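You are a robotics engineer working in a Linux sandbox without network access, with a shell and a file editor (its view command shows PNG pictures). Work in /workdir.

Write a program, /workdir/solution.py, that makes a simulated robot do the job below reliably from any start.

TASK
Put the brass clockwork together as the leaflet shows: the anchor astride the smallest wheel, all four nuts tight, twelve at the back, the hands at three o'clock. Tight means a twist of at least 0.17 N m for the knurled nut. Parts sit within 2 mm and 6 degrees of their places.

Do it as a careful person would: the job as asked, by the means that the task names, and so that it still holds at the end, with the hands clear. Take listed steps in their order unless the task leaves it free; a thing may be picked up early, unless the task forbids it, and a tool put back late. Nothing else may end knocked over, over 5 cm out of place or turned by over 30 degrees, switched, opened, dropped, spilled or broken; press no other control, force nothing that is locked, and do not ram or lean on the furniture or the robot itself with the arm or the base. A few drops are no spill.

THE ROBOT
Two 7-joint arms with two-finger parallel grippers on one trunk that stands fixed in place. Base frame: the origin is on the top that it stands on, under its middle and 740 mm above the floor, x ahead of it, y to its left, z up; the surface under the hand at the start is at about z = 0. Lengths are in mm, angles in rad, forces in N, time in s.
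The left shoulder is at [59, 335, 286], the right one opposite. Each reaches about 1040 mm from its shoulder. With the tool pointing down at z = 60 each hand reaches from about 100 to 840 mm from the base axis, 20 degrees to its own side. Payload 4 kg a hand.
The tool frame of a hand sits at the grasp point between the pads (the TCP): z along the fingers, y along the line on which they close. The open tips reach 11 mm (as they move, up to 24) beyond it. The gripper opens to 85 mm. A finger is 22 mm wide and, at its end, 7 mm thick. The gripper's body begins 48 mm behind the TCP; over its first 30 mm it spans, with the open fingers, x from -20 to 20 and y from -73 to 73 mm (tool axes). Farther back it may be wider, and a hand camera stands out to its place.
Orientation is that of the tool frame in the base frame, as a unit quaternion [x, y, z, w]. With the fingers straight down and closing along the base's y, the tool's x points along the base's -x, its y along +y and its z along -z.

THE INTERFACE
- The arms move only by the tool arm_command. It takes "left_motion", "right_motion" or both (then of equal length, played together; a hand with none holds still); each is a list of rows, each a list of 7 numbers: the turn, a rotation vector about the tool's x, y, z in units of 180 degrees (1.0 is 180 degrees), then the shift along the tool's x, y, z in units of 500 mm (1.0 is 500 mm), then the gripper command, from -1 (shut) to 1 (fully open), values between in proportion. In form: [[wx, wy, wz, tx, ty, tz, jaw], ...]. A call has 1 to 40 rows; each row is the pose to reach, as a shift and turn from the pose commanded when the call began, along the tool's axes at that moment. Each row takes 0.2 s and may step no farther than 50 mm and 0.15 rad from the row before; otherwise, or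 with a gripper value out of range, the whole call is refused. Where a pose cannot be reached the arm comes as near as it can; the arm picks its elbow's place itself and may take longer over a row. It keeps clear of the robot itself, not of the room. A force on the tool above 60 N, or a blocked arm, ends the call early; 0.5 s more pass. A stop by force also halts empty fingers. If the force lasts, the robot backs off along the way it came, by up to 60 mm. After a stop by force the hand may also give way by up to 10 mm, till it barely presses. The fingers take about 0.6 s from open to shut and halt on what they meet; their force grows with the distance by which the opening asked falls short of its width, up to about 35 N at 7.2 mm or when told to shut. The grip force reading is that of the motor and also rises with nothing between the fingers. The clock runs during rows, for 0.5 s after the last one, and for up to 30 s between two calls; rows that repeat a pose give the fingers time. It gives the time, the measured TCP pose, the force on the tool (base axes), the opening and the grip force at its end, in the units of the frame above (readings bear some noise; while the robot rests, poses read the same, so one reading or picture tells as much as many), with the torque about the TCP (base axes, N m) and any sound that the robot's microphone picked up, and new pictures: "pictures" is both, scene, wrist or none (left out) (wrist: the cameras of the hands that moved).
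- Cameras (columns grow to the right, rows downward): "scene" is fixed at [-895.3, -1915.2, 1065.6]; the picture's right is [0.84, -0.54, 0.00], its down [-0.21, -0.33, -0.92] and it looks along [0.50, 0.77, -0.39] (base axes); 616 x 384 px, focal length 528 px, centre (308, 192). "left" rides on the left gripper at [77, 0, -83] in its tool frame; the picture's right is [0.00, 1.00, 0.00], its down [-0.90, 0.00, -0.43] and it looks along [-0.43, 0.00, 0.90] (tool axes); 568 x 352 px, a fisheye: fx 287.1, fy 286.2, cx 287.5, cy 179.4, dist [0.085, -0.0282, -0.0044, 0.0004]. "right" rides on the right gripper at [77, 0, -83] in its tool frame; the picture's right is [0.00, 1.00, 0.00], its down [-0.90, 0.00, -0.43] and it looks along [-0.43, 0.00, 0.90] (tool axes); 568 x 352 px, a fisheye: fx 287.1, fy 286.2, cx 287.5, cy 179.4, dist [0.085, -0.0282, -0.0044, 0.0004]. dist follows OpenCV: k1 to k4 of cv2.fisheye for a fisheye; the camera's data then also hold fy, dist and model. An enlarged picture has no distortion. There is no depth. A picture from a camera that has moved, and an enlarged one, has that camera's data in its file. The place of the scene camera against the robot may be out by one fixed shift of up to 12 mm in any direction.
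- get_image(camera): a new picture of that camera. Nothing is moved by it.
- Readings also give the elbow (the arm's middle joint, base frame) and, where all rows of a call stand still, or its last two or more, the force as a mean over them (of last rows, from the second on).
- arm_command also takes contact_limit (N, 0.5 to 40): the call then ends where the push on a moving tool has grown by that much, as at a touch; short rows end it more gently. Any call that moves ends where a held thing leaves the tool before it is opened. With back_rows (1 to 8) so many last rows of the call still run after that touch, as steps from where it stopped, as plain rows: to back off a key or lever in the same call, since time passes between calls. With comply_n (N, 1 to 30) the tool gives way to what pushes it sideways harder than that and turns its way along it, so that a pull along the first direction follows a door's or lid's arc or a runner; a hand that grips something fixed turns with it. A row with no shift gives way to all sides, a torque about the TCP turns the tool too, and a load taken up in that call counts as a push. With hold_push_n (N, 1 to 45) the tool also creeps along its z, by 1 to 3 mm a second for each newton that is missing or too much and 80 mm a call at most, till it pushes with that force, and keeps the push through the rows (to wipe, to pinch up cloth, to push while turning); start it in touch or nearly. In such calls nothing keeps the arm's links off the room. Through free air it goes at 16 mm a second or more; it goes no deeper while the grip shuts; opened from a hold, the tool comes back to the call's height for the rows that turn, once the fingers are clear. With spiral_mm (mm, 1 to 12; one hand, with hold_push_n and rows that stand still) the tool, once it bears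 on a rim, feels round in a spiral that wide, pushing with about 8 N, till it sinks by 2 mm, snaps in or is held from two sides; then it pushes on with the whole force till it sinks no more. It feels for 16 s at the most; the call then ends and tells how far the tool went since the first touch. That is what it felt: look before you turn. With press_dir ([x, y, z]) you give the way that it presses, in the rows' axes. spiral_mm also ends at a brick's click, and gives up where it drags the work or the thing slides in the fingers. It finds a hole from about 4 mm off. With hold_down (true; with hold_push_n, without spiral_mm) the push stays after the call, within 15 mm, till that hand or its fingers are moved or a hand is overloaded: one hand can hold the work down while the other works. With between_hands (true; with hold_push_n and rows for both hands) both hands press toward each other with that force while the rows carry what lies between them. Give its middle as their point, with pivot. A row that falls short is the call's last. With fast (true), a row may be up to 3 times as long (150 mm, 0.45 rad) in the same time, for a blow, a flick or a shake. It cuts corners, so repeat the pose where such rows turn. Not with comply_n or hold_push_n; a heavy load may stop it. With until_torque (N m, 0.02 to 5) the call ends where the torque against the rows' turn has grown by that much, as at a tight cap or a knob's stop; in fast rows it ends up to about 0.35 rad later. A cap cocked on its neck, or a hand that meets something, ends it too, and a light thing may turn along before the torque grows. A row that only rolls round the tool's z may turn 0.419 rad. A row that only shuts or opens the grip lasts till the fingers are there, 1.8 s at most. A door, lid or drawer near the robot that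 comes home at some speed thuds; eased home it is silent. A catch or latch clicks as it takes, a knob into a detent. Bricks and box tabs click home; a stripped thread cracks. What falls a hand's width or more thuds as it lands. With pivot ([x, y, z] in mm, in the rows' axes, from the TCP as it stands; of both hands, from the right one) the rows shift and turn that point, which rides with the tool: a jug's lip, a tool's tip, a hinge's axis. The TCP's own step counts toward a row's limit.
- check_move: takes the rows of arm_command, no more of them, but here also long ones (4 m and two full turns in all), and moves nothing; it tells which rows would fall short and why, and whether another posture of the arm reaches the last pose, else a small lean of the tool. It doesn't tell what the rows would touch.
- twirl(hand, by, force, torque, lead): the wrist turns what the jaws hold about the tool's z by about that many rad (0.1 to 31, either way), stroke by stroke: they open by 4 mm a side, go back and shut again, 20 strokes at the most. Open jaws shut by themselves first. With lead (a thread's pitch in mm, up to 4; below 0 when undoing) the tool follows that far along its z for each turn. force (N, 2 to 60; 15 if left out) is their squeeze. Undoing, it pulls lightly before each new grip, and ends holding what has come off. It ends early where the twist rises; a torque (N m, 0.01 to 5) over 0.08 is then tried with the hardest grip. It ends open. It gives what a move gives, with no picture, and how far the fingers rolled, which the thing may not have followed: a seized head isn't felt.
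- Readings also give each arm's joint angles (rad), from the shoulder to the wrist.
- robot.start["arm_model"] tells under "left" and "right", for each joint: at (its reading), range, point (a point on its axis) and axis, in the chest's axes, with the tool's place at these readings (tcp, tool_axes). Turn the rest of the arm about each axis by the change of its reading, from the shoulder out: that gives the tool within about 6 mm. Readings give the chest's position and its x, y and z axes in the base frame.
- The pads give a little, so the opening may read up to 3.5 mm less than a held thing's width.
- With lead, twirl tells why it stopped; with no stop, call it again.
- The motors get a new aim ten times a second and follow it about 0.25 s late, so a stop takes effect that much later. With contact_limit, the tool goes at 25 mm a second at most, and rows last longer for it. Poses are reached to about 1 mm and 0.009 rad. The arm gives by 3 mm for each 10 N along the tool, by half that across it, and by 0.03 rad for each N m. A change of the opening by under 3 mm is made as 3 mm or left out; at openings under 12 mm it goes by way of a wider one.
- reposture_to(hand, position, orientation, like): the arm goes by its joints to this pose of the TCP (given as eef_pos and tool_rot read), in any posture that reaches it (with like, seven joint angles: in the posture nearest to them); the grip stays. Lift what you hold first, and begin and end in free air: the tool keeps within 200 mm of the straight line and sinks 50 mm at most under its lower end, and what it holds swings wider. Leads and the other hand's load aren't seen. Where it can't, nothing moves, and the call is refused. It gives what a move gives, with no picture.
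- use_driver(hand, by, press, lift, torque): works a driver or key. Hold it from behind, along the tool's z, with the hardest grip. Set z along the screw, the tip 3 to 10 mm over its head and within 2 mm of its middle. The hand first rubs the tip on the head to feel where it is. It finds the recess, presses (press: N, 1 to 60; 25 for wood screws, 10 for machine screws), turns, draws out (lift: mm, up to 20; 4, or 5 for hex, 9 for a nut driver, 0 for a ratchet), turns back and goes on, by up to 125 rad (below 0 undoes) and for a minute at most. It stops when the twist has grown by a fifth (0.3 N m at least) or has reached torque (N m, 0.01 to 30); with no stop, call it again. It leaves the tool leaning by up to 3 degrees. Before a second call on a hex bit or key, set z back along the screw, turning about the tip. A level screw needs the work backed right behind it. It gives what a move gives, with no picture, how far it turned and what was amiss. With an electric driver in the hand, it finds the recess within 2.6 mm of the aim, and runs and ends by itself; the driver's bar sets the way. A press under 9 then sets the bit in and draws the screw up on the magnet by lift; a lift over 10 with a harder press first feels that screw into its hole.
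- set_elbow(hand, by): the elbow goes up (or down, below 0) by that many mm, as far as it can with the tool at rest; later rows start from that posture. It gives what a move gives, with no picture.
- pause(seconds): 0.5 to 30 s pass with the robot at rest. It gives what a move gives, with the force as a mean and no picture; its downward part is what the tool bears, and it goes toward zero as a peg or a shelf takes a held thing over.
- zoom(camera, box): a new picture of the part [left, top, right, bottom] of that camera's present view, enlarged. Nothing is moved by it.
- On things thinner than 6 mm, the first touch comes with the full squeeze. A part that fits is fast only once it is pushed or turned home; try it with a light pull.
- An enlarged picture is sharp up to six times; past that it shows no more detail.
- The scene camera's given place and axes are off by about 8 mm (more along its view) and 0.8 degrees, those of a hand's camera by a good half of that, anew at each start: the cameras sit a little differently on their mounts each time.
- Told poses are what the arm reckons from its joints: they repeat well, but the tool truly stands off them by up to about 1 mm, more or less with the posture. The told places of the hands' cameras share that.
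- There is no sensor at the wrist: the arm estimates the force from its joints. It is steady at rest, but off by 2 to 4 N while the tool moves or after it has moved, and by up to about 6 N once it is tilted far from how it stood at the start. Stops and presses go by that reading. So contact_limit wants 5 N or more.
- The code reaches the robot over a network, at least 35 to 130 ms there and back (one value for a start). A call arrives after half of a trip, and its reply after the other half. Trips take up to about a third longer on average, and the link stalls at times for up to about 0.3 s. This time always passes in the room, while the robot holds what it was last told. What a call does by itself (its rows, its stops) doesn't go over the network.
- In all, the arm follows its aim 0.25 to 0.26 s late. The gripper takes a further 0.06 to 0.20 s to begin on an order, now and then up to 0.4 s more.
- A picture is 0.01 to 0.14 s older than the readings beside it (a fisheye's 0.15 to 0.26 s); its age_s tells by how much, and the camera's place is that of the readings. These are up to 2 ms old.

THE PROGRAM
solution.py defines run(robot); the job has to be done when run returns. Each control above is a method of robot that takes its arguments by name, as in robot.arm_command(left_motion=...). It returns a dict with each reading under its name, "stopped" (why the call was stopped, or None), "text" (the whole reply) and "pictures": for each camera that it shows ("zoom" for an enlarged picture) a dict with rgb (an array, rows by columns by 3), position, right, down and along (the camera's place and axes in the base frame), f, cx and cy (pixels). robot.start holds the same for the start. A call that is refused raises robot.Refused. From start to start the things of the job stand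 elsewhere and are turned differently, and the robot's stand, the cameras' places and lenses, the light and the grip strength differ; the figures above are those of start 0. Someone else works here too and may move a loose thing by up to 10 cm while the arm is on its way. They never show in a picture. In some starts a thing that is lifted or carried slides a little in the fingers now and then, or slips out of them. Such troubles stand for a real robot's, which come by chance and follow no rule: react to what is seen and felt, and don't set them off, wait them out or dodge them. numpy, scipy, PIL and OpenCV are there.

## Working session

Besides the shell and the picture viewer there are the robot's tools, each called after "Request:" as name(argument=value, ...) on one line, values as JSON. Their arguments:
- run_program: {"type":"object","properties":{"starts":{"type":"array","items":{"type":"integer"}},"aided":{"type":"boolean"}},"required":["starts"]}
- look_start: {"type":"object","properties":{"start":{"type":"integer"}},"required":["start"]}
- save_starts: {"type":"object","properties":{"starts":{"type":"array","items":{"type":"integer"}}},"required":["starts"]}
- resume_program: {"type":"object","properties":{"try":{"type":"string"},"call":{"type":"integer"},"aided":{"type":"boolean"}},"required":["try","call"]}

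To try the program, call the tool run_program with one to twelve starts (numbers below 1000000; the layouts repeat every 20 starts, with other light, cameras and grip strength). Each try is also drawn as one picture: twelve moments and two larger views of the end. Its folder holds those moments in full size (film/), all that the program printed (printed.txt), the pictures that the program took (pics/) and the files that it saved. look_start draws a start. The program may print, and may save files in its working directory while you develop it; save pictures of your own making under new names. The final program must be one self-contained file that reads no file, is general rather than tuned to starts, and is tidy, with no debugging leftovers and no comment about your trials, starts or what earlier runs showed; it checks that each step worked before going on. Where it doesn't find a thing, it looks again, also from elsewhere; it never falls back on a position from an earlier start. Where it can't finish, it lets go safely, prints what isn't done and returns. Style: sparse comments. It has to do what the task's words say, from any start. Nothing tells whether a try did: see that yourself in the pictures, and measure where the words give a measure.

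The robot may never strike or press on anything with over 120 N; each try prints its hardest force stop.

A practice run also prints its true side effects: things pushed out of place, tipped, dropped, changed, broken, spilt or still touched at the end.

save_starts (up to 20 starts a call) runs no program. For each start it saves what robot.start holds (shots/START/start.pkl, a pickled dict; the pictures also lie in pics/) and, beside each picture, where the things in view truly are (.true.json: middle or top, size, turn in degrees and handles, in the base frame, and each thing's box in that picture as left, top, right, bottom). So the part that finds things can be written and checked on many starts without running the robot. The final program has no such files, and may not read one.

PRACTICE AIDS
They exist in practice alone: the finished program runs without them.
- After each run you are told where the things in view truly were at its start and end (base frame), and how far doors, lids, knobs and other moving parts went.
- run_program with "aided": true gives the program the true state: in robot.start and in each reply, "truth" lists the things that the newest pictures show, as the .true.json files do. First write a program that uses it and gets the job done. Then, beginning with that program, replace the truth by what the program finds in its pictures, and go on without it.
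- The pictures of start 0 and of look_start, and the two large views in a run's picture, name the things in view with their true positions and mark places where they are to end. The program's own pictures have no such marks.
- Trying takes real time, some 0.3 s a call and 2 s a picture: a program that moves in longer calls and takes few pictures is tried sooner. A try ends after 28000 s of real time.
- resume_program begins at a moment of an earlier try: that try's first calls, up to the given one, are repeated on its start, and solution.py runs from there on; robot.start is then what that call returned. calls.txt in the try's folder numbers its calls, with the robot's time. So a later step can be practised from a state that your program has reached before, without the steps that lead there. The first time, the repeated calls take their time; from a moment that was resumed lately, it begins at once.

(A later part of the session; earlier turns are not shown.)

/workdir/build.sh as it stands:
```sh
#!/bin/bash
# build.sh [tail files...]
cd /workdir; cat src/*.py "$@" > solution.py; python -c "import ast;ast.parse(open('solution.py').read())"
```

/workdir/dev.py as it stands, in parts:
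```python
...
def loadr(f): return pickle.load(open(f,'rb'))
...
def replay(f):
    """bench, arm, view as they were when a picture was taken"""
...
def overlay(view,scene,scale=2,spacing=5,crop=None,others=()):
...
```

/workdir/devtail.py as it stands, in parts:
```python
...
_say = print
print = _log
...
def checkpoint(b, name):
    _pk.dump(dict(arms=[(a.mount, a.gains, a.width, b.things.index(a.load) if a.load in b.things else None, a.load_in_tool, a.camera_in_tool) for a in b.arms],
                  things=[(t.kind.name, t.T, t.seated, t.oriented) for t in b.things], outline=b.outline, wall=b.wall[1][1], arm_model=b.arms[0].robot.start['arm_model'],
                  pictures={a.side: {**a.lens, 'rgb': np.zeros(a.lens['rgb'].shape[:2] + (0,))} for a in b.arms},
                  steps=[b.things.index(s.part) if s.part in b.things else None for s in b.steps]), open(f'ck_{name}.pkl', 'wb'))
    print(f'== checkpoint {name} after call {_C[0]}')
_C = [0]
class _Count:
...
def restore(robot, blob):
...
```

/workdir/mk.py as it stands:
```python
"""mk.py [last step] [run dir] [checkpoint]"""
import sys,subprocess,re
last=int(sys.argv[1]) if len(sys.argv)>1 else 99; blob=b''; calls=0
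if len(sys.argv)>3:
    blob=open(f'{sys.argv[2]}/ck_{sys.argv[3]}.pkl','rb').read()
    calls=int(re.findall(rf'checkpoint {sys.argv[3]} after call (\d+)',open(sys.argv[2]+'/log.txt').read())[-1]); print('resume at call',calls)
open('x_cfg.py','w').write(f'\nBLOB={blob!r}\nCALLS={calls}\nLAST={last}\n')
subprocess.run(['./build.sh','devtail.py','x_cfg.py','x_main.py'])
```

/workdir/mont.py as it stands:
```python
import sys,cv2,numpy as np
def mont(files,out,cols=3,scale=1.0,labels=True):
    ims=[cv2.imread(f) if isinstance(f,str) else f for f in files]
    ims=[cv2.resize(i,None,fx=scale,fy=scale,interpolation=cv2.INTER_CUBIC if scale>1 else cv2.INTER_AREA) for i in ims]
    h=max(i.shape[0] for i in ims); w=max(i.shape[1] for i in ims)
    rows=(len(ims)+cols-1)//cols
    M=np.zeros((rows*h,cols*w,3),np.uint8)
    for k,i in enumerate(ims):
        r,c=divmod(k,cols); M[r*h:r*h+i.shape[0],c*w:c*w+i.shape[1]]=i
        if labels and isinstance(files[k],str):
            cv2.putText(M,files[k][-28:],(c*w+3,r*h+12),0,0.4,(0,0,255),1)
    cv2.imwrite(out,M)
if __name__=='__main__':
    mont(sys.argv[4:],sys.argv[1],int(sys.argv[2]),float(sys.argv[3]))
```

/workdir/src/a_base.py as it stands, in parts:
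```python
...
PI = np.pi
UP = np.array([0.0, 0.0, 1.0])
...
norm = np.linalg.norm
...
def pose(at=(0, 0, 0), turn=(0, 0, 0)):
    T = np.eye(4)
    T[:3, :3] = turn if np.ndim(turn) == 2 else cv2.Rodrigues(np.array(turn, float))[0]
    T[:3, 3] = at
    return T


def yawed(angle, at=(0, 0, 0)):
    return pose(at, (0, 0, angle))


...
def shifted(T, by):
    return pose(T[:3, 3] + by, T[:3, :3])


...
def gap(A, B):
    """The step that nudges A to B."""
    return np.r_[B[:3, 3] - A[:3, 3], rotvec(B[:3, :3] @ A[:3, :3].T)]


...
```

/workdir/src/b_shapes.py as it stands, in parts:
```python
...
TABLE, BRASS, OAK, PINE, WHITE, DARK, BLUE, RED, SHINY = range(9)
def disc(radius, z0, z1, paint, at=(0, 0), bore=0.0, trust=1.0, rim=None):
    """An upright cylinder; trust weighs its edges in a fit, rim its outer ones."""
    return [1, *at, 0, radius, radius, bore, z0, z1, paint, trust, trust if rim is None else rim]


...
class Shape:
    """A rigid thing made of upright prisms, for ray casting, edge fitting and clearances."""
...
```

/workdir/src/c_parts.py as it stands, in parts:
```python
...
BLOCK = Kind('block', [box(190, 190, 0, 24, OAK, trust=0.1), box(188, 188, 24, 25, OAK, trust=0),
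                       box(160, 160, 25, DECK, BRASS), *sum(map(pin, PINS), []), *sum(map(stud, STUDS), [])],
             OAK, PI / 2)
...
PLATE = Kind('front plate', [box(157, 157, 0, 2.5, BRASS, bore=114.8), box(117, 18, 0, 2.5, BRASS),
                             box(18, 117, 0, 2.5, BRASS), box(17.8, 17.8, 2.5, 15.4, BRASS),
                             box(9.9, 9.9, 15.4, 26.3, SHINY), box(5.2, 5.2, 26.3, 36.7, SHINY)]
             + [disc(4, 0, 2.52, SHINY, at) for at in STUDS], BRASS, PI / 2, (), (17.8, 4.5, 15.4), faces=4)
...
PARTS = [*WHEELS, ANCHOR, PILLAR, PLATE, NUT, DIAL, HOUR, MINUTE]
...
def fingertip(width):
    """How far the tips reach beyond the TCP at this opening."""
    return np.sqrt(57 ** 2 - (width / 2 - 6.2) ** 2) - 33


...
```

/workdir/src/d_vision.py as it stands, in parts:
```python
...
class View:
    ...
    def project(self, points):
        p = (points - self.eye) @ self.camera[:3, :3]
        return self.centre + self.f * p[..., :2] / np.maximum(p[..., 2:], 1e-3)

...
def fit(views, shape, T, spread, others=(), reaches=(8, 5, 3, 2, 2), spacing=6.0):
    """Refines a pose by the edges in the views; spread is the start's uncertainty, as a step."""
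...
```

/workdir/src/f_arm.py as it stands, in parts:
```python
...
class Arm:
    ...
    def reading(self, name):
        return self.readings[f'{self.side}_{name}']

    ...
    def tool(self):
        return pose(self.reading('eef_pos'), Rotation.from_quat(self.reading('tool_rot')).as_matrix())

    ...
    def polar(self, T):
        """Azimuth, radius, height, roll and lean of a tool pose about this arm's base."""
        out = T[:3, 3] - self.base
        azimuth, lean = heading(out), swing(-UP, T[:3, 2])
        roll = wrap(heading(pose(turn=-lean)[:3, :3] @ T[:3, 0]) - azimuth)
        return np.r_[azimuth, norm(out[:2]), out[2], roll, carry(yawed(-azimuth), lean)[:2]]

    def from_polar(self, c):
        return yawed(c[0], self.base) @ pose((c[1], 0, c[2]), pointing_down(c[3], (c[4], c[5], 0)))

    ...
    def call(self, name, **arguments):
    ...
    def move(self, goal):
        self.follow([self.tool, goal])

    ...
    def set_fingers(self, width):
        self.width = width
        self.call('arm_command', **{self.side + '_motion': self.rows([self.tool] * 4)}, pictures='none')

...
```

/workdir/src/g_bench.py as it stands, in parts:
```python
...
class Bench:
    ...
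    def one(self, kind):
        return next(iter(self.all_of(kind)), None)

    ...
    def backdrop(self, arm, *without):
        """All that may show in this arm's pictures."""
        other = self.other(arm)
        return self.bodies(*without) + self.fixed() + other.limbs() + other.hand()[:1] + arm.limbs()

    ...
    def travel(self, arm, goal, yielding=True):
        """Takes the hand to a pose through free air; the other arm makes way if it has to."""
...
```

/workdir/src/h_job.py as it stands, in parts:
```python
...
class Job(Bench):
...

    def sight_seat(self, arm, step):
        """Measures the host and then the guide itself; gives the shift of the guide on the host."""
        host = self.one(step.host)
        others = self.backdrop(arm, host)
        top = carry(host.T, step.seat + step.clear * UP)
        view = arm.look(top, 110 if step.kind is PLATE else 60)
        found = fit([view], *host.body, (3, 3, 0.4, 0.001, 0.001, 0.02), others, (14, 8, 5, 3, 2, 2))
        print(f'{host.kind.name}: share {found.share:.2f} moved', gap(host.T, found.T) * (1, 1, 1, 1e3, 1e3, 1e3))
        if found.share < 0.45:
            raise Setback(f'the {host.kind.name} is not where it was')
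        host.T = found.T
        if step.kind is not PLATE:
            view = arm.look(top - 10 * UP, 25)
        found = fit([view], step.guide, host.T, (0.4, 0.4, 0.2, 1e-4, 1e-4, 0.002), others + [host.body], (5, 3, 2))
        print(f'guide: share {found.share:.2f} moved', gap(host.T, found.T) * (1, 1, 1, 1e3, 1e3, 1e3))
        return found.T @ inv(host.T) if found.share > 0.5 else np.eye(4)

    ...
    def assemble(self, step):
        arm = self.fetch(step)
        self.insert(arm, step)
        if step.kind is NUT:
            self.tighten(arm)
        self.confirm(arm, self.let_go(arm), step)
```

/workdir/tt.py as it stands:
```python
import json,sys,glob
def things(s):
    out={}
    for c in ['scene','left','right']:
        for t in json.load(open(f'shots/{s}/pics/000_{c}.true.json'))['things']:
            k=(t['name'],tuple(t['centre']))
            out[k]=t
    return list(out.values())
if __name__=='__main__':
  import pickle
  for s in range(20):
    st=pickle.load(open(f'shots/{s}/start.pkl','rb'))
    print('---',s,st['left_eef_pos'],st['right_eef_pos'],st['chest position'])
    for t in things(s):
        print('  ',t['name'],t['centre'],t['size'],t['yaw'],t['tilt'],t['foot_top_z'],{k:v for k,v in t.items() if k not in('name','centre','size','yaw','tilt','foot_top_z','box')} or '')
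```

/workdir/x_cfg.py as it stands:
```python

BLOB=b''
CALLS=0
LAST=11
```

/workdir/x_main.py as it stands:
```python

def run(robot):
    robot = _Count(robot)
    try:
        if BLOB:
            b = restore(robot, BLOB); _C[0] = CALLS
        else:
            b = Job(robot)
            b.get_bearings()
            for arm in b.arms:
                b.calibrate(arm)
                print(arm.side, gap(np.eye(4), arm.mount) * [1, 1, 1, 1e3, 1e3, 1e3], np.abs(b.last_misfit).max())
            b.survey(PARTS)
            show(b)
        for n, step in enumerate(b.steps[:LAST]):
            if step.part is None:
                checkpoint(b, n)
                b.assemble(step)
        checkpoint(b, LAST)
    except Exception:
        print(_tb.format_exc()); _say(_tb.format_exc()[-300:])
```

```bash
cd /workdir && sed -n '/checkpoint 10/,$p' runs/016_start23/log.txt | grep -v -E '^(left|right|chest|time|fingers|strokes)| move |\[v[0-9]' | cut -c1-260; grep -h -E 'lowered|gripped|confirm|guide' runs/016_start23/log.txt | sed 's/stopped in row.*got//' | cut -c1-110 | head -50; grep -c '!!' runs/016_start2?/log.txt; grep -h '!!\|given up' runs/016_start2?/log.txt | cut -c1-250
```

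```text
 619.5   544 == checkpoint 10 after call 378
 630.6   552 nut: share 0.78 moved [ -3.24  -1.71  -0.91 -14.77  26.73  -0.03]
 632.8   554 nut: share 0.53 moved [  0.9    0.56   2.27  26.02 -19.09 -73.32]
 646.6   563 gripped 23.1 30.2 [0.4, -0.6, 0.8] [-0.5  -0.14 -0.3  -0.   -0.   -0.  ]
 651.9   569 nut: share 0.47 moved [ -1.02  -1.06  -0.89 -20.69  -0.6   -0.01]
 651.9   570 block: share 0.70 moved [-0.64  1.34 -0.02 -0.04  0.03  1.92]
 651.9   571 guide: share 0.66 moved [-0.09  0.17 -0.01 -0.   -0.    0.13]
 660.2   583 lowered stopped in row 8 (right hand): the force on the tool changed by as much as was asked; the commanded pose now lies on the row's line, as far along as the tool got [-0.17 -0.03  6.43  0.    0.   -0.01] [-1.0, -2.0, 2.9]
 722.3   725 time: 722.3
 791.5   854 time: 791.5
 829.8   926 time: 829.8
stopped: the twist at the wrist rose to the torque asked for {'stopped': 'the twist at the wrist rose to the torque asked for', 'time': 829.8, 'fingers rolled': 5.847, 'strokes': 4, 'pictures': {}}
 832.7   928 nut: share 0.70 moved [-1.08  0.    0.1  -1.51 -2.79  0.61]
 832.7   928 confirm True [-1.08  0.    0.1  -0.   -0.    0.  ]
 832.7   928 == checkpoint 11 after call 412
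 145.2   111 gripped 10.4 30.2 [1.3, -1.7, 1.3] [ 0.34  0.33  0.24 -0.01  0.   -0.  ]
 150.1   120 guide: share 0.66 moved [-0.07 -0.18  0.    0.   -0.    0.21]
 161.5   131 lowered  [ 0.07 -0.29  1.4  -0.   -0.   -0.  ] [0.1, -2.0, 4.1]
 164.6   134 confirm True [-0.21 -0.6   0.78 -0.   -0.   -0.01]
 185.6   149 gripped 10.4 30.0 [0.7, -4.6, 0.1] [-0.47  0.02  0.07 -0.    0.    0.  ]
 192.7   159 guide: share 0.74 moved [-0.1  -0.06  0.01 -0.   -0.   -0.  ]
 204.8   171 lowered  [-0.21  0.46  0.33 -0.01  0.    0.  ] [0.4, -0.8, 1.9]
 207.9   174 confirm True [-0.16 -0.   -0.24 -0.   -0.    0.  ]
 228.1   188 gripped 10.4 29.4 [-0.5, -3.1, 1.5] [-0.07 -0.1  -0.28  0.    0.   -0.  ]
 233.5   197 guide: share 0.72 moved [ 0.09 -0.07  0.01 -0.   -0.    0.04]
 245.5   208 lowered  [-0.19 -0.42  0.89 -0.   -0.   -0.  ] [0.3, -3.4, 1.8]
 248.6   211 confirm True [-0.02 -0.12  0.1  -0.   -0.    0.  ]
 276.2   229 gripped 10.4 30.2 [0.9, 0.6, 1.2] [-1.2  -0.41 -0.59 -0.   -0.   -0.  ]
 282.0   238 guide: share 0.83 moved [-0.11  0.02 -0.   -0.   -0.    0.  ]
 293.4   248 lowered  [-0.12 -0.07  0.97  0.   -0.    0.  ] [-1.0, 0.8, 1.7]
 296.5   252 confirm True [ 0.09 -0.02 -0.45 -0.    0.    0.  ]
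 317.6   266 gripped 10.4 29.9 [0.5, -1.6, 1.2] [-0.01 -0.24 -0.72  0.01 -0.   -0.  ]
 327.9   277 lowered  [-0.1  -0.4   1.44 -0.   -0.    0.01] [-0.5, -0.2, 0.2]
 353.1   294 gripped 10.4 29.5 [0.8, -3.0, 3.1] [ 0.22  0.13  0.85 -0.01  0.   -0.  ]
 368.8   314 guide: share 0.74 moved [-0.04 -0.05  0.01 -0.    0.   -0.03]
 380.7   327 lowered  [-0.26 -0.25  0.66 -0.01 -0.   -0.  ] [-0.8, -1.6, 1.7]
 383.8   330 confirm True [ 0.11 -0.38  0.22  0.    0.   -0.01]
 411.6   348 gripped 19.5 29.4 [-0.8, 0.6, 0.9] [ 0.06  0.6  -0.18  0.   -0.01  0.  ]
 419.6   358 guide: share 0.64 moved [-0.14  0.08  0.01 -0.01  0.   -0.1 ]
 432.2   368 lowered  [-0.17  0.06  0.09  0.    0.    0.  ] [0.0, -0.8, 0.3]
 435.3   371 confirm True [-0.39  0.07  0.27 -0.   -0.   -0.  ]
 458.1   385 gripped 17.9 30.1 [-0.4, -1.6, 0.8] [ 0.64  0.32 -0.01 -0.    0.    0.  ]
 463.6   394 guide: share 0.63 moved [ 0.04  0.11 -0.01 -0.   -0.    0.11]
 476.2   406 lowered  [ 0.13  0.84  0.73 -0.   -0.   -0.  ] [-0.1, -0.3, 0.9]
 479.3   409 confirm True [ 0.6   0.14 -0.17 -0.    0.   -0.  ]
 509.9   428 gripped 17.9 29.7 [-0.7, -1.6, 1.6] [ 0.64 -0.2  -0.06 -0.01  0.    0.  ]
 515.5   436 guide: share 0.67 moved [ 0.04 -0.03 -0.   -0.    0.   -0.02]
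 527.7   449 lowered  [-0.01 -0.21  1.43 -0.   -0.    0.  ] [-0.5, -3.5, 2.5]
 531.0   452 confirm True [ 0.   -0.02  1.12  0.    0.    0.  ]
 552.3   467 gripped 18.5 29.6 [0.1, -3.7, 1.1] [-0.02  0.07 -0.53 -0.    0.    0.01]
 557.9   475 guide: share 0.76 moved [ 0.06  0.01 -0.01 -0.    0.01  0.08]
 570.4   497 lowered  [ 0.45  0.17  1.39 -0.   -0.    0.01] [2.1, -3.2, 0.6]
 573.5   501 confirm True [ 0.5   0.22  0.95 -0.    0.   -0.  ]
 593.8   515 gripped 17.9 29.7 [0.3, 0.5, 1.2] [ 0.18 -0.35 -0.56  0.   -0.01 -0.01]
 606.6   530 guide: share 0.00 moved [0. 0. 0. 0. 0. 0.]
 616.3   540 lowered  [-0.43 -0.03  0.38  0.   -0.    0.  ] [0.9, 0.1, -2.1]
 619.5   544 confirm True [-0.18  0.03  0.12 -0.    0.    0.  ]
 646.6   563 gripped 23.1 30.2 [0.4, -0.6, 0.8] [-0.5  -0.14 -0.3  -0.   -0.   -0.  ]
 651.9   571 guide: share 0.66 moved [-0.09  0.17 -0.01 -0.   -0.    0.13]
 660.2   583 lowered  [-0.17 -0.03  6.43  0.    0.   -0.01] [-1.0, -2.0, 2.9]
 832.7   928 confirm True [-1.08  0.    0.1  -0.   -0.    0.  ]
runs/016_start23/log.txt:0
runs/016_start24/log.txt:0
```

```bash
cd /workdir && sed -n '/checkpoint 10/,$p' runs/016_start23/log.txt | grep -E '^(right_(eef|joint|grip|moment|wrist)|fingers|strokes|stopped)|^[a-z ]*$|\{' | cut -c1-200; cat > t1.py <<'E'
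from dev import *
R='runs/016_start23/'
ims=[]
fs=sorted(glob.glob(R+'v*.pkl'))
for f in fs[-12:]:
    b,arm,v=replay(f)
    if v.who=='fetch': continue
    th=min([t for t in b.things if t.kind in PARTS],key=lambda t:norm(v.project(t.middle)-284))
    if v.who=='sight_seat': th=b.one(BLOCK)
    ims.append(overlay(v,[th.body],1,others=b.backdrop(arm,th))); print(f,v.who,th.kind.name)
mont(ims,'v/a.png',4,0.75)
E
python t1.py
```

```text
right_eef_pos: [386.7, -66.8, 115.2]
right_wrist_force: [-0.7, 0.8, 1.1]
right_moment: [-0.09, -0.1, 0.07]
right_grip_width: 35.1
right_joint angles: [1.299, 0.649, 0.949, 1.925, -0.696, 0.913, -3.061]
fingers rolled: 16.406
strokes: 6 {'stopped': None, 'time': 722.3, 'fingers rolled': 16.406, 'strokes': 6, 'pictures': {}}
right_eef_pos: [386.1, -66.6, 114.0]
right_wrist_force: [0.9, 0.1, -2.2]
right_moment: [0.0, 0.08, 0.07]
right_grip_width: 35.1
right_joint angles: [1.318, 0.668, 0.979, 1.918, -0.709, 0.935, -3.06]
fingers rolled: 15.708
strokes: 6 {'stopped': None, 'time': 791.5, 'fingers rolled': 15.708, 'strokes': 6, 'pictures': {}}
right_eef_pos: [386.1, -67.1, 114.0]
right_wrist_force: [-0.1, -1.2, 1.2]
right_moment: [0.15, 0.07, 0.0]
right_grip_width: 35.1
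right_joint angles: [1.08, 0.543, 0.588, 1.918, -0.435, 0.789, -2.07]
fingers rolled: 5.847
strokes: 4
stopped: the twist at the wrist rose to the torque asked for {'stopped': 'the twist at the wrist rose to the torque asked for', 'time': 829.8, 'fingers rolled': 5.847, 'strokes': 4, 'pictures': {}}
runs/016_start23/v090.pkl look_at front plate
runs/016_start23/v091.pkl look_at front plate
runs/016_start23/v092.pkl look_at front plate
runs/016_start23/v093.pkl sight_seat block
runs/016_start23/v094.pkl look_at front plate
runs/016_start23/v096.pkl look_at nut
runs/016_start23/v097.pkl look_at nut
runs/016_start23/v098.pkl look_at nut
runs/016_start23/v099.pkl sight_seat block
runs/016_start23/v100.pkl sight_seat block
runs/016_start23/v101.pkl look_at nut
```

View /workdir/v/a.png

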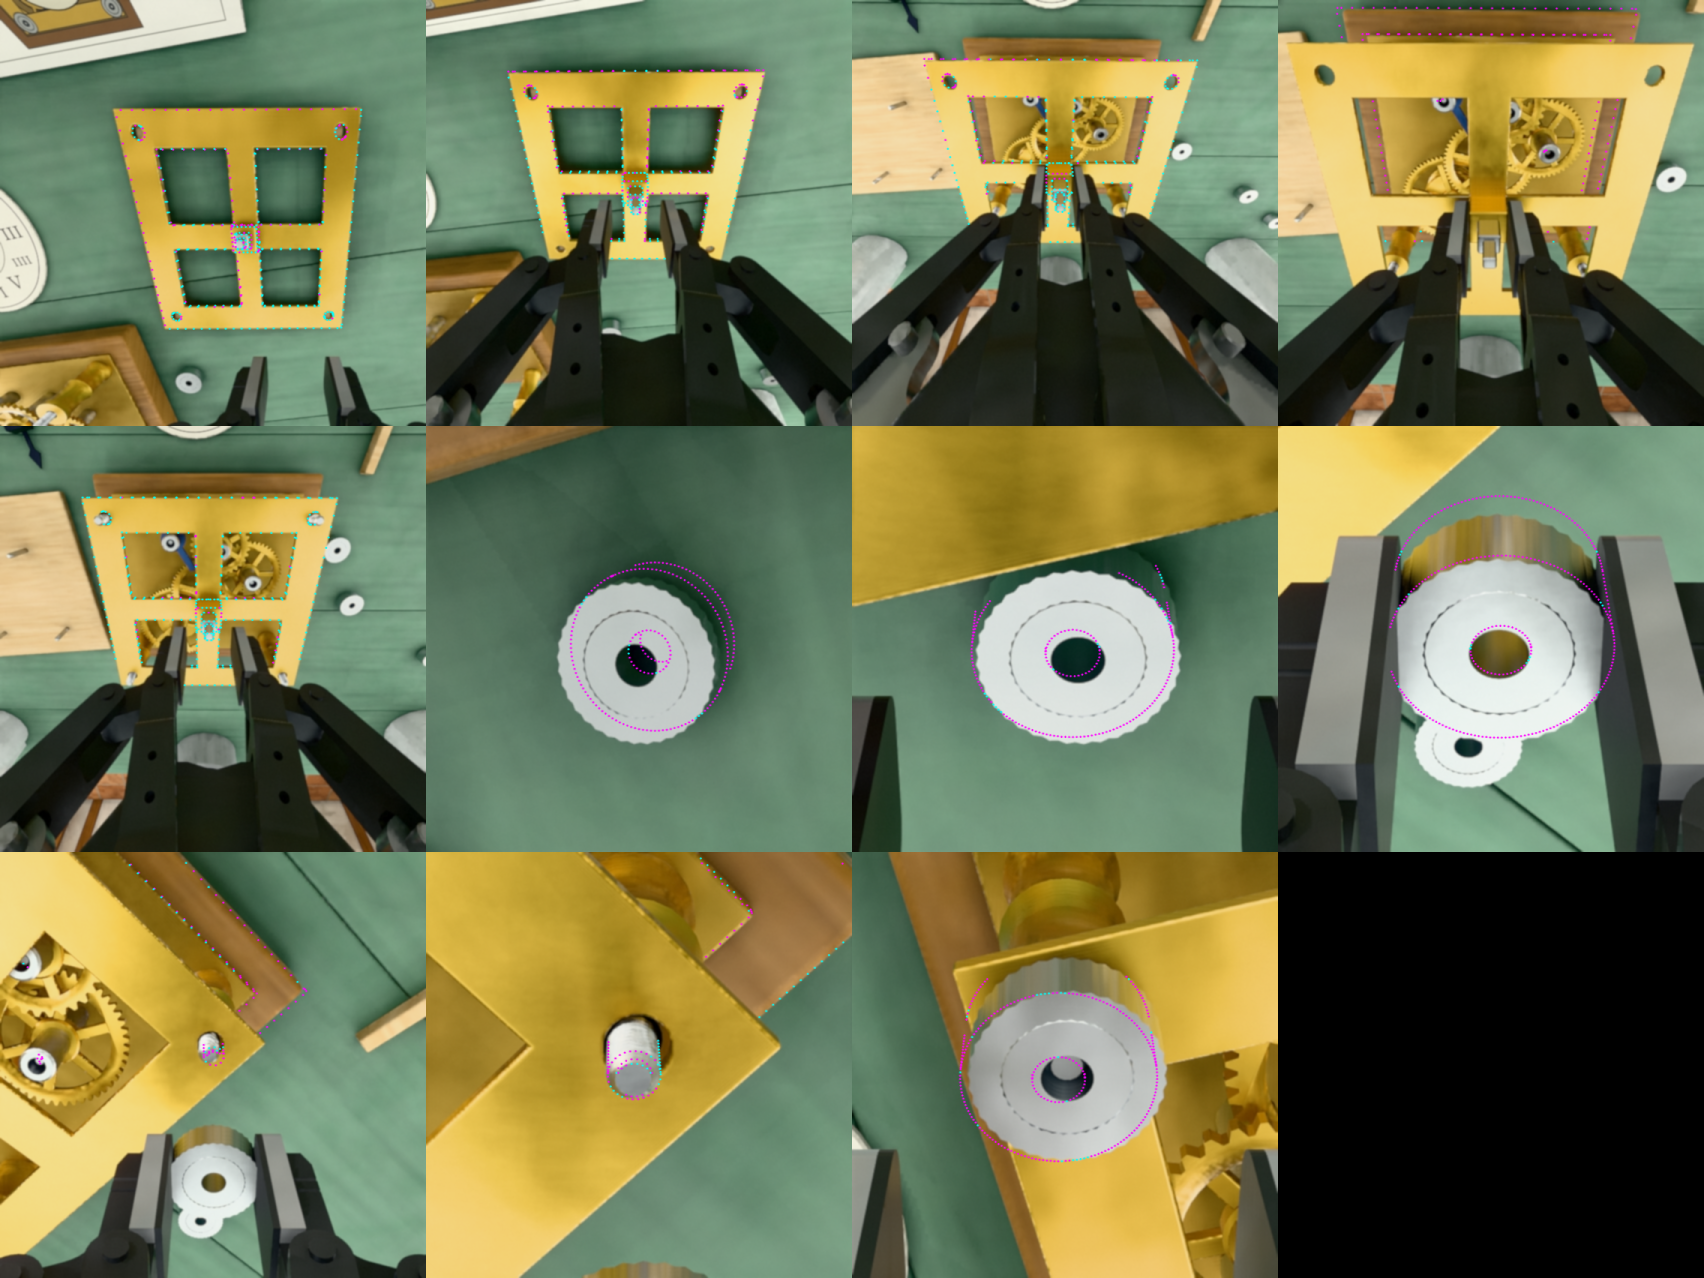

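```bash
cd /workdir && python mk.py 99 runs/016_start23 11 && cat > x_exp.py <<'E'

def run(robot):
    robot = _Count(robot)
    try:
        b = restore(robot, BLOB); _C[0] = CALLS
        arm = b.arms[1]; nut = b.steps[10].part
        c = arm.polar(arm.tool); c[3] = 0.5
        arm.width = 37
        b.travel(arm, arm.from_polar(c))
        T = pose(nut.T[:3, 3] + (2.5 + fingertip(25)) * UP, arm.from_polar(c)[:3, :3])
        arm.move(shifted(T, 15 * UP)); arm.move(T); arm.set_fingers(0)
        print('grip', arm.opening, arm.reading('moment'), arm.reading('wrist_force'))
        for k in range(22):
            r = arm.robot.arm_command(right_motion=[[0, 0, (0.012 if k < 12 else 0.05) / PI, 0, 0, 0, -1]] * 3, pictures='none'); arm.readings.update(r)
            print(k, 'roll %.3f' % gap(T, arm.tool)[5], arm.reading('moment'), arm.opening, [l for l in r['text'].split('\n') if not l.startswith(('left', 'right', 'chest', 'time'))])
        arm.set_fingers(35); arm.move(shifted(arm.tool, 40 * UP))
        for n, step in enumerate(b.steps):
            if n >= 14:
                checkpoint(b, n)
                b.assemble(step)
        checkpoint(b, LAST)
    except Exception:
        print(_tb.format_exc()); _say(_tb.format_exc()[-300:])
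E
./build.sh devtail.py x_cfg.py x_exp.py
```

```text
resume at call 412
```

Request:
resume_program(try="016_start23", call=412)

```text
start 23: the program ran to its end; ended at 1039 s after 136 calls; force stops 0; side effects: none; picture: runs/017_start23/film.png
truly, at the start (base frame, mm): movement block middle [320.0, 0.0, 46.0], turned -90.0 degrees; great wheel middle [347.0, 183.0, 33.0], turned -85.0 degrees; centre wheel middle [512.0, 250.0, 25.0], turned 129.0 degrees; third wheel middle [159.0, 66.0, 25.0], turned 35.0 degrees; escape wheel middle [247.0, 242.0, 33.0], turned -85.0 degrees; anchor middle [187.0, 417.0, 25.0], turned 113.0 degrees; pillar middle [221.0, -157.0, 26.0], turned -142.0 degrees; pillar middle [166.0, -50.0, 26.0], turned 8.0 degrees; pillar middle [459.0, -80.0, 26.0], turned 168.0 degrees; pillar middle [285.0, -284.0, 26.0], turned 44.0 degrees; front plate middle [477.0, -214.0, 27.0], turned -98.0 degrees; clock face middle [503.0, 11.0, 7.0], turned -88.0 degrees; hour hand middle [442.0, 155.0, 5.0], turned 102.0 degrees; minute hand middle [490.0, 222.0, 5.0], turned -77.0 degrees; knurled nut middle [349.0, -129.0, 6.0], turned 99.0 degrees; knurled nut middle [287.0, -160.0, 6.0], turned 139.0 degrees
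truly, at the end (base frame, mm): movement block middle [320.0, 0.0, 46.0], turned -90.0 degrees; great wheel middle [285.0, 28.0, 53.0], turned -105.0 degrees; centre wheel middle [320.0, 0.0, 53.0], turned 75.0 degrees; third wheel middle [340.0, -33.0, 53.0], turned 30.0 degrees; escape wheel middle [364.0, -9.0, 53.0], turned -120.0 degrees; anchor middle [368.0, 19.0, 53.0], turned -100.0 degrees; pillar middle [254.0, 66.0, 54.0], turned -112.0 degrees; pillar middle [386.0, 67.0, 54.0], turned -8.0 degrees; pillar middle [386.0, -66.0, 54.0], turned 118.0 degrees; pillar middle [255.0, -65.0, 54.0], turned 39.0 degrees; front plate middle [320.0, 0.0, 98.0], turned -90.0 degrees; clock face middle [321.0, 0.0, 89.0], turned -90.0 degrees; hour hand middle [321.0, -15.0, 100.0], turned -180.0 degrees; minute hand middle [344.0, 0.0, 110.0], turned -90.0 degrees; knurled nut middle [386.0, -66.0, 88.0], turned 52.0 degrees; knurled nut middle [287.0, -160.0, 6.0], turned 139.0 degrees
```

```bash
cd /workdir && d=$(ls -d runs/017*); echo $d; grep -v -E ' move |\[v[0-9]' $d/log.txt | sed 's/stopped in row.*got//' | cut -c1-170
```

```text
runs/017_start23
 845.6   863 grip 23.9 [-0.07, -0.33, 0.13] [1.1, -1.8, -1.0]
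 846.8   867 0 roll 0.001 [0.08, -0.29, 0.26] 23.9 []
 848.0   870 1 roll -0.011 [-0.16, -0.52, 0.35] 23.9 []
 849.1   874 2 roll -0.024 [-0.18, -0.46, 0.38] 24.4 []
 850.3   878 3 roll -0.035 [0.03, -0.24, 0.28] 24.4 []
 851.5   882 4 roll -0.044 [-0.21, -0.48, 0.21] 24.4 []
 852.6   886 5 roll -0.057 [-0.33, -0.39, 0.36] 24.4 []
 853.8   889 6 roll -0.066 [-0.23, -0.46, 0.24] 24.4 []
 855.0   893 7 roll -0.085 [-0.1, -0.29, 0.43] 24.4 []
 856.2   897 8 roll -0.096 [-0.26, -0.32, 0.08] 24.4 []
 857.3   902 9 roll -0.108 [-0.34, -0.33, 0.07] 24.7 []
 858.5   906 10 roll -0.120 [-0.19, -0.21, 0.3] 24.7 []
 859.7   910 11 roll -0.134 [-0.03, 0.13, 0.24] 24.7 []
 860.9   914 12 roll -0.187 [0.04, 0.03, 0.19] 24.7 []
 862.0   918 13 roll -0.236 [-0.14, -0.08, 0.12] 24.7 []
 863.2   922 14 roll -0.287 [-0.01, -0.37, -0.01] 24.7 []
 864.4   926 15 roll -0.338 [0.14, 0.06, 0.11] 24.7 []
 865.5   930 16 roll -0.388 [0.08, -0.15, 0.0] 24.7 []
 866.7   935 17 roll -0.438 [0.24, 0.07, 0.01] 24.4 []
 867.9   938 18 roll -0.491 [0.03, -0.41, -0.19] 24.4 []
 869.1   942 19 roll -0.539 [-0.15, -0.5, -0.01] 23.9 []
 870.2   946 20 roll -0.596 [-0.01, -0.1, 0.03] 23.7 []
 871.4   950 21 roll -0.642 [0.25, -0.16, 0.14] 23.1 []
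 874.5   953 == checkpoint 14 after call 440
 883.3   961 dial: share 0.80 moved [-1.42 -1.61  0.2  -2.94  0.14  1.  ]
 889.4   965 dial: share 0.65 moved [ 0.21  0.36 -0.72 -1.59 -0.51  0.04]
 902.8   974 gripped 26.8 30.0 [-1.1, -0.9, 0.9] [ 0.28  0.26  0.09  0.   -0.    0.  ]
 912.0   985 dial: share 0.83 moved [ 0.55 -0.41  0.54  0.85  3.68 -0.43]
 912.0   986 front plate: share 0.92 moved [ 0.69  0.23 -0.2   0.16 -0.02 -1.9 ]
 912.0   987 guide: share 0.77 moved [-0.07 -0.14  0.01 -0.   -0.    0.16]
 923.5  1001 lowered  [ 0.04  0.32  0.54  0.    0.   -0.  ] [0.3, -0.8, 1.2]
 926.5  1005 dial: share 0.98 moved [ 0.09  0.1   0.66  0.99  2.17 -3.77]
 926.5  1005 confirm True [ 0.09  0.1   0.66  0.    0.   -0.  ]
 926.5  1005 == checkpoint 15 after call 471
 931.7  1010 hour hand: share 0.66 moved [ 1.46  0.26  0.73 18.02 -0.63 -3.88]
 941.8  1016 hour hand: share 0.68 moved [-0.2  -0.22  0.97 -0.01 -4.77 -4.75]
 955.4  1025 gripped 17.9 30.1 [-0.5, -3.4, 1.5] [-0.65 -0.02  0.43  0.    0.    0.  ]
 970.5  1045 hour hand: share 0.74 moved [-0.54  0.59 -1.16 -6.54 -5.94 -5.98]
 970.5  1046 front plate: share 0.92 moved [0.99 1.46 0.91 0.28 0.35 4.34]
 970.5  1047 guide: share 0.58 moved [ 0.06 -0.1  -0.    0.   -0.   -0.01]
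 980.6  1063 lowered  [-0.86 -0.86 -0.03  0.   -0.01 -0.01] [-0.4, -3.6, 2.2]
 983.6  1067 hour hand: share 0.68 moved [ 0.29 -0.5   0.03  1.64  0.8   1.25]
 983.6  1067 confirm True [ 0.29 -0.5   0.03  0.    0.    0.  ]
 983.6  1067 == checkpoint 16 after call 506
 988.9  1072 minute hand: share 0.77 moved [ 0.34  0.06  0.58 -7.1  71.44  9.25]
 991.0  1074 minute hand: share 0.73 moved [  0.9   -0.05   0.85  13.81 -75.54 -11.99]
1004.5  1082 gripped 14.0 29.8 [1.0, -3.8, 1.8] [-0.77  0.1   0.52  0.    0.    0.  ]
1014.2  1093 minute hand: share 0.74 moved [ -1.02  -0.08  -0.97 -14.71  10.24   3.8 ]
1014.2  1094 front plate: share 0.92 moved [ 0.42  0.26 -0.26  0.41 -0.06  0.2 ]
1014.2  1095 guide: share 0.41 moved [ 0.14  0.   -0.   -0.    0.   -0.01]
1022.9  1104 lowered  [ 0.16  0.25 10.44  0.    0.   -0.01] [-0.1, -3.6, 3.2]
1025.9  1108 minute hand: share 0.75 moved [ -0.67  -0.11  -0.29 -10.64   9.62  -0.74]
1025.9  1109 front plate: share 0.94 moved [-0.21 -0.24  0.23  0.29  0.08 -0.43]
1025.9  1110 guide: share 0.44 moved [-0.12 -0.   -0.   -0.    0.   -0.03]
1036.3  1129 lowered  [-1.24  0.49 -0.19 -0.   -0.    0.  ] [-1.5, -3.6, 1.1]
1039.2  1133 minute hand: share 0.76 moved [-0.49 -0.08  0.59  2.94  0.78 -2.11]
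1039.2  1133 confirm True [-0.49 -0.08  0.59  0.    0.   -0.  ]
1039.2  1133 == checkpoint 99 after call 548
```

```bash
cd /workdir && ls runs/017_start23/film | head -20; cat > t1.py <<'E'
from dev import *
R='runs/017_start23/'
ims=[]
fs=sorted(glob.glob(R+'v*.pkl'))
for f in fs:
    b,arm,v=replay(f)
    if v.who=='fetch': continue
    th=min([t for t in b.things if t.kind in PARTS],key=lambda t:norm(v.project(t.middle)-284))
    if v.who=='sight_seat': th=b.one(PLATE)
    ims.append(overlay(v,[th.body],1,others=b.backdrop(arm,th))); print(f,v.who,th.kind.name)
mont([ims[i] for i in (2,4,5,8,10,11,14,16,len(ims)-1)],'v/a.png',3,0.85)
E
python t1.py >/dev/null
```

```text
00_0s.png
01_48s.png
02_86s.png
03_114s.png
04_163s.png
05_228s.png
06_318s.png
07_441s.png
08_604s.png
09_791s.png
10_937s.png
11_1039s.png
```

View /workdir/v/a.png

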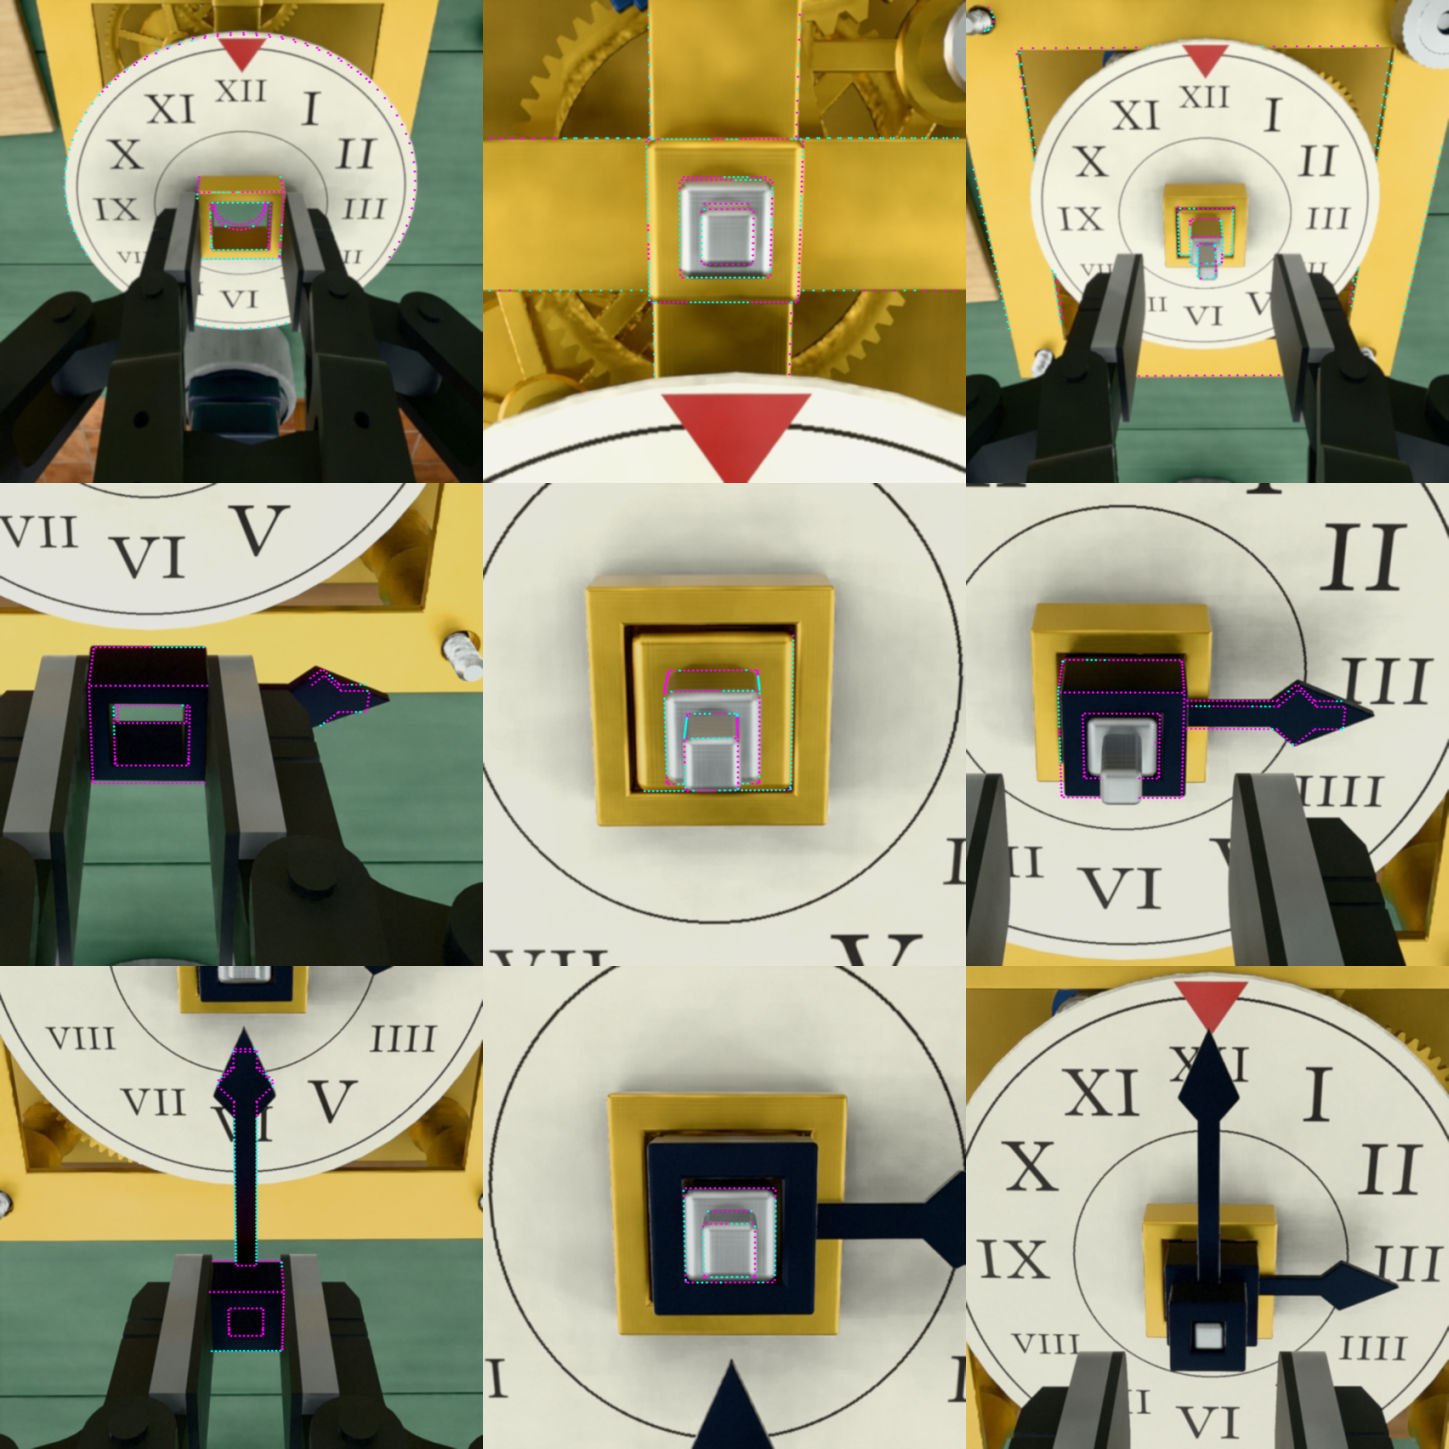

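```bash
cd /workdir && cat > x_exp.py <<'E'

def run(robot):
    robot = _Count(robot)
    try:
        b = restore(robot, BLOB); _C[0] = CALLS
        arm = b.arms[1]; nut = b.steps[10].part
        c = arm.polar(arm.tool); c[3] = 0.5
        arm.width = 37
        b.travel(arm, arm.from_polar(c))
        T = pose(nut.T[:3, 3] + (2.5 + fingertip(25)) * UP, arm.from_polar(c)[:3, :3])
        arm.move(shifted(T, 15 * UP)); arm.move(T)
        for torque in (0.2, 0.28, 0.35, 0.45, 0.6, 1.0):
            r = arm.call('twirl', hand=arm.side, by=3, force=15, torque=torque, lead=1.0)
            print(torque, arm.polar(arm.tool), arm.reading('joint angles'), [l for l in r['text'].split('\n') if not l.startswith(('left', 'right', 'chest', 'time'))])
        arm.set_fingers(35); arm.move(shifted(arm.tool, 40 * UP))
    except Exception:
        print(_tb.format_exc()); _say(_tb.format_exc()[-300:])
E
./build.sh devtail.py x_cfg.py x_exp.py
```

```text
(no output)
```

Request:
resume_program(try="016_start23", call=412)

```text
start 23: the program ran to its end; ended at 946 s after 11 calls; force stops 0; side effects: none; picture: runs/018_start23/film.png
truly, at the start (base frame, mm): movement block middle [320.0, 0.0, 46.0], turned -90.0 degrees; great wheel middle [347.0, 183.0, 33.0], turned -85.0 degrees; centre wheel middle [512.0, 250.0, 25.0], turned 129.0 degrees; third wheel middle [159.0, 66.0, 25.0], turned 35.0 degrees; escape wheel middle [247.0, 242.0, 33.0], turned -85.0 degrees; anchor middle [187.0, 417.0, 25.0], turned 113.0 degrees; pillar middle [221.0, -157.0, 26.0], turned -142.0 degrees; pillar middle [166.0, -50.0, 26.0], turned 8.0 degrees; pillar middle [459.0, -80.0, 26.0], turned 168.0 degrees; pillar middle [285.0, -284.0, 26.0], turned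 44.0 degrees; front plate middle [477.0, -214.0, 27.0], turned -98.0 degrees; clock face middle [503.0, 11.0, 7.0], turned -88.0 degrees; hour hand middle [442.0, 155.0, 5.0], turned 102.0 degrees; minute hand middle [490.0, 222.0, 5.0], turned -77.0 degrees; knurled nut middle [349.0, -129.0, 6.0], turned 99.0 degrees; knurled nut middle [287.0, -160.0, 6.0], turned 139.0 degrees
truly, at the end (base frame, mm): movement block middle [320.0, 0.0, 46.0], turned -90.0 degrees; great wheel middle [285.0, 28.0, 53.0], turned -105.0 degrees; centre wheel middle [320.0, 0.0, 53.0], turned 75.0 degrees; third wheel middle [340.0, -33.0, 53.0], turned 30.0 degrees; escape wheel middle [364.0, -9.0, 53.0], turned -120.0 degrees; anchor middle [368.0, 19.0, 53.0], turned -100.0 degrees; pillar middle [254.0, 66.0, 54.0], turned -112.0 degrees; pillar middle [386.0, 67.0, 54.0], turned -8.0 degrees; pillar middle [386.0, -66.0, 54.0], turned 118.0 degrees; pillar middle [255.0, -65.0, 54.0], turned 39.0 degrees; front plate middle [321.0, 0.0, 98.0], turned -90.0 degrees; clock face middle [503.0, 11.0, 7.0], turned -88.0 degrees; hour hand middle [442.0, 155.0, 5.0], turned 102.0 degrees; minute hand middle [490.0, 222.0, 5.0], turned -77.0 degrees; knurled nut middle [386.0, -66.0, 88.0], turned 50.0 degrees; knurled nut middle [287.0, -160.0, 6.0], turned 139.0 degrees
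```

```bash
cd /workdir && d=$(ls -d runs/018*); echo $d; grep -v -E ' move |\[v[0-9]' $d/log.txt | cut -c1-400
```

```text
runs/018_start23
 854.9    33 0.2 [  0.68 418.86 108.     0.5    0.01  -0.02] [0.646, 0.51, -0.031, 1.909, 0.01, 0.703, 0.492] ['fingers rolled: 0.017', 'strokes: 2', 'stopped: the twist at the wrist rose to the torque asked for']
 868.6    66 0.28 [  0.68 419.28 107.9   -0.21   0.01  -0.02] [0.78, 0.51, 0.152, 1.913, -0.124, 0.709, -0.087] ['fingers rolled: 0.628', 'strokes: 2', 'stopped: the twist at the wrist rose to the torque asked for']
 879.8    91 0.35 [  0.68 419.28 107.8   -0.23   0.01  -0.01] [0.778, 0.513, 0.15, 1.908, -0.122, 0.717, -0.105] ['fingers rolled: 0.0', 'strokes: 2', 'stopped: the twist at the wrist rose to the torque asked for']
 891.4   121 0.45 [  0.68 419.35 107.8    3.05   0.01  -0.02] [1.215, 0.611, 0.796, 1.929, -0.6, 0.838, -2.646] ['fingers rolled: 3.002', 'strokes: 2']
 917.0   173 0.6 [  0.68 419.   107.9   -3.08   0.01  -0.02] [1.183, 0.593, 0.745, 1.929, -0.562, 0.817, -2.534] ['fingers rolled: 3.002', 'strokes: 3']
 943.3   237 1.0 [  0.68 419.89 108.8   -2.95   0.01  -0.02] [1.18, 0.592, 0.742, 1.927, -0.562, 0.819, -2.4] ['fingers rolled: 3.002', 'strokes: 3']
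```

```bash
cd /workdir && python - <<'E'
import tt
for t in tt.things(3):
    if t['name'] in('knurled nut','hour hand','minute hand','clock face') : print(t['name'],t['size'],t['foot_top_z'])
E
cat > t4.py <<'E'
from dev import *
def views(R,name):
    out=[]
    for f in sorted(glob.glob(R+'v*.pkl')):
        d=loadr(f)
        if d['who']!='look_at': continue
        b,arm,v=replay(f)
        th=min([t for t in b.things if t.kind in PARTS],key=lambda t:norm(v.project(t.middle)-284)+1e3*(v.project(t.middle)[0]>1e4))
        if th.kind.name==name: out.append((f,b,arm,v,th))
    return out
if __name__=='__main__':
  V=views('runs/016_start23/','nut')+views('runs/016_start24/','nut')[:1]
  for r,bore in ((12.5,3.35),(12.7,3.35),(12.85,3.35),(13,3.35),(12.85,3.2),(12.85,3.5)):
    sh=Shape([disc(r,0,11.9,SHINY,bore=bore)]); o=[]
    for f,b,arm,v,th in V:
        T=yawed(0,th.T[:3,3])
        F=fit([v],sh,T,(4,4,4,.003,.003,.1),b.backdrop(arm,th),(20,12,8,5,3,2.5,2.5))
        o.append('%.2f z %.2f'%(F.share,F.T[2,3]-(arm.tool[2,3]-fingertip(25)-2.5 if arm.load else 0)))
    print(r,bore,o)
E
python t4.py
```

```text
clock face [120.0, 120.0, 13.0] [0.0, 13.0]
hour hand [18.0, 47.0, 10.0] [0.0, 11.0]
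minute hand [14.0, 61.0, 10.0] [0.0, 11.0]
knurled nut [25.0, 25.0, 12.0] [0.0, 12.0]
knurled nut [25.0, 25.0, 12.0] [0.0, 12.0]
12.5 3.35 ['0.80 z -0.33', '0.78 z -0.16', '0.42 z -0.54', '0.65 z 81.89', '0.79 z 0.41']
12.7 3.35 ['0.80 z -3.15', '0.81 z -1.94', '0.41 z -1.89', '0.84 z 79.94', '0.80 z -2.35']
12.85 3.35 ['0.81 z -5.14', '0.84 z -3.39', '0.41 z -2.84', '0.84 z 78.28', '0.80 z -4.42']
13 3.35 ['0.79 z -4.40', '0.82 z -4.88', '0.36 z -3.89', '0.82 z 76.61', '0.80 z -5.48']
12.85 3.2 ['0.61 z -5.25', '0.61 z -3.54', '0.32 z -2.79', '0.70 z 78.25', '0.61 z -4.53']
12.85 3.5 ['0.81 z -5.15', '0.78 z -3.84', '0.43 z -3.56', '0.84 z 78.18', '0.78 z -4.87']
```

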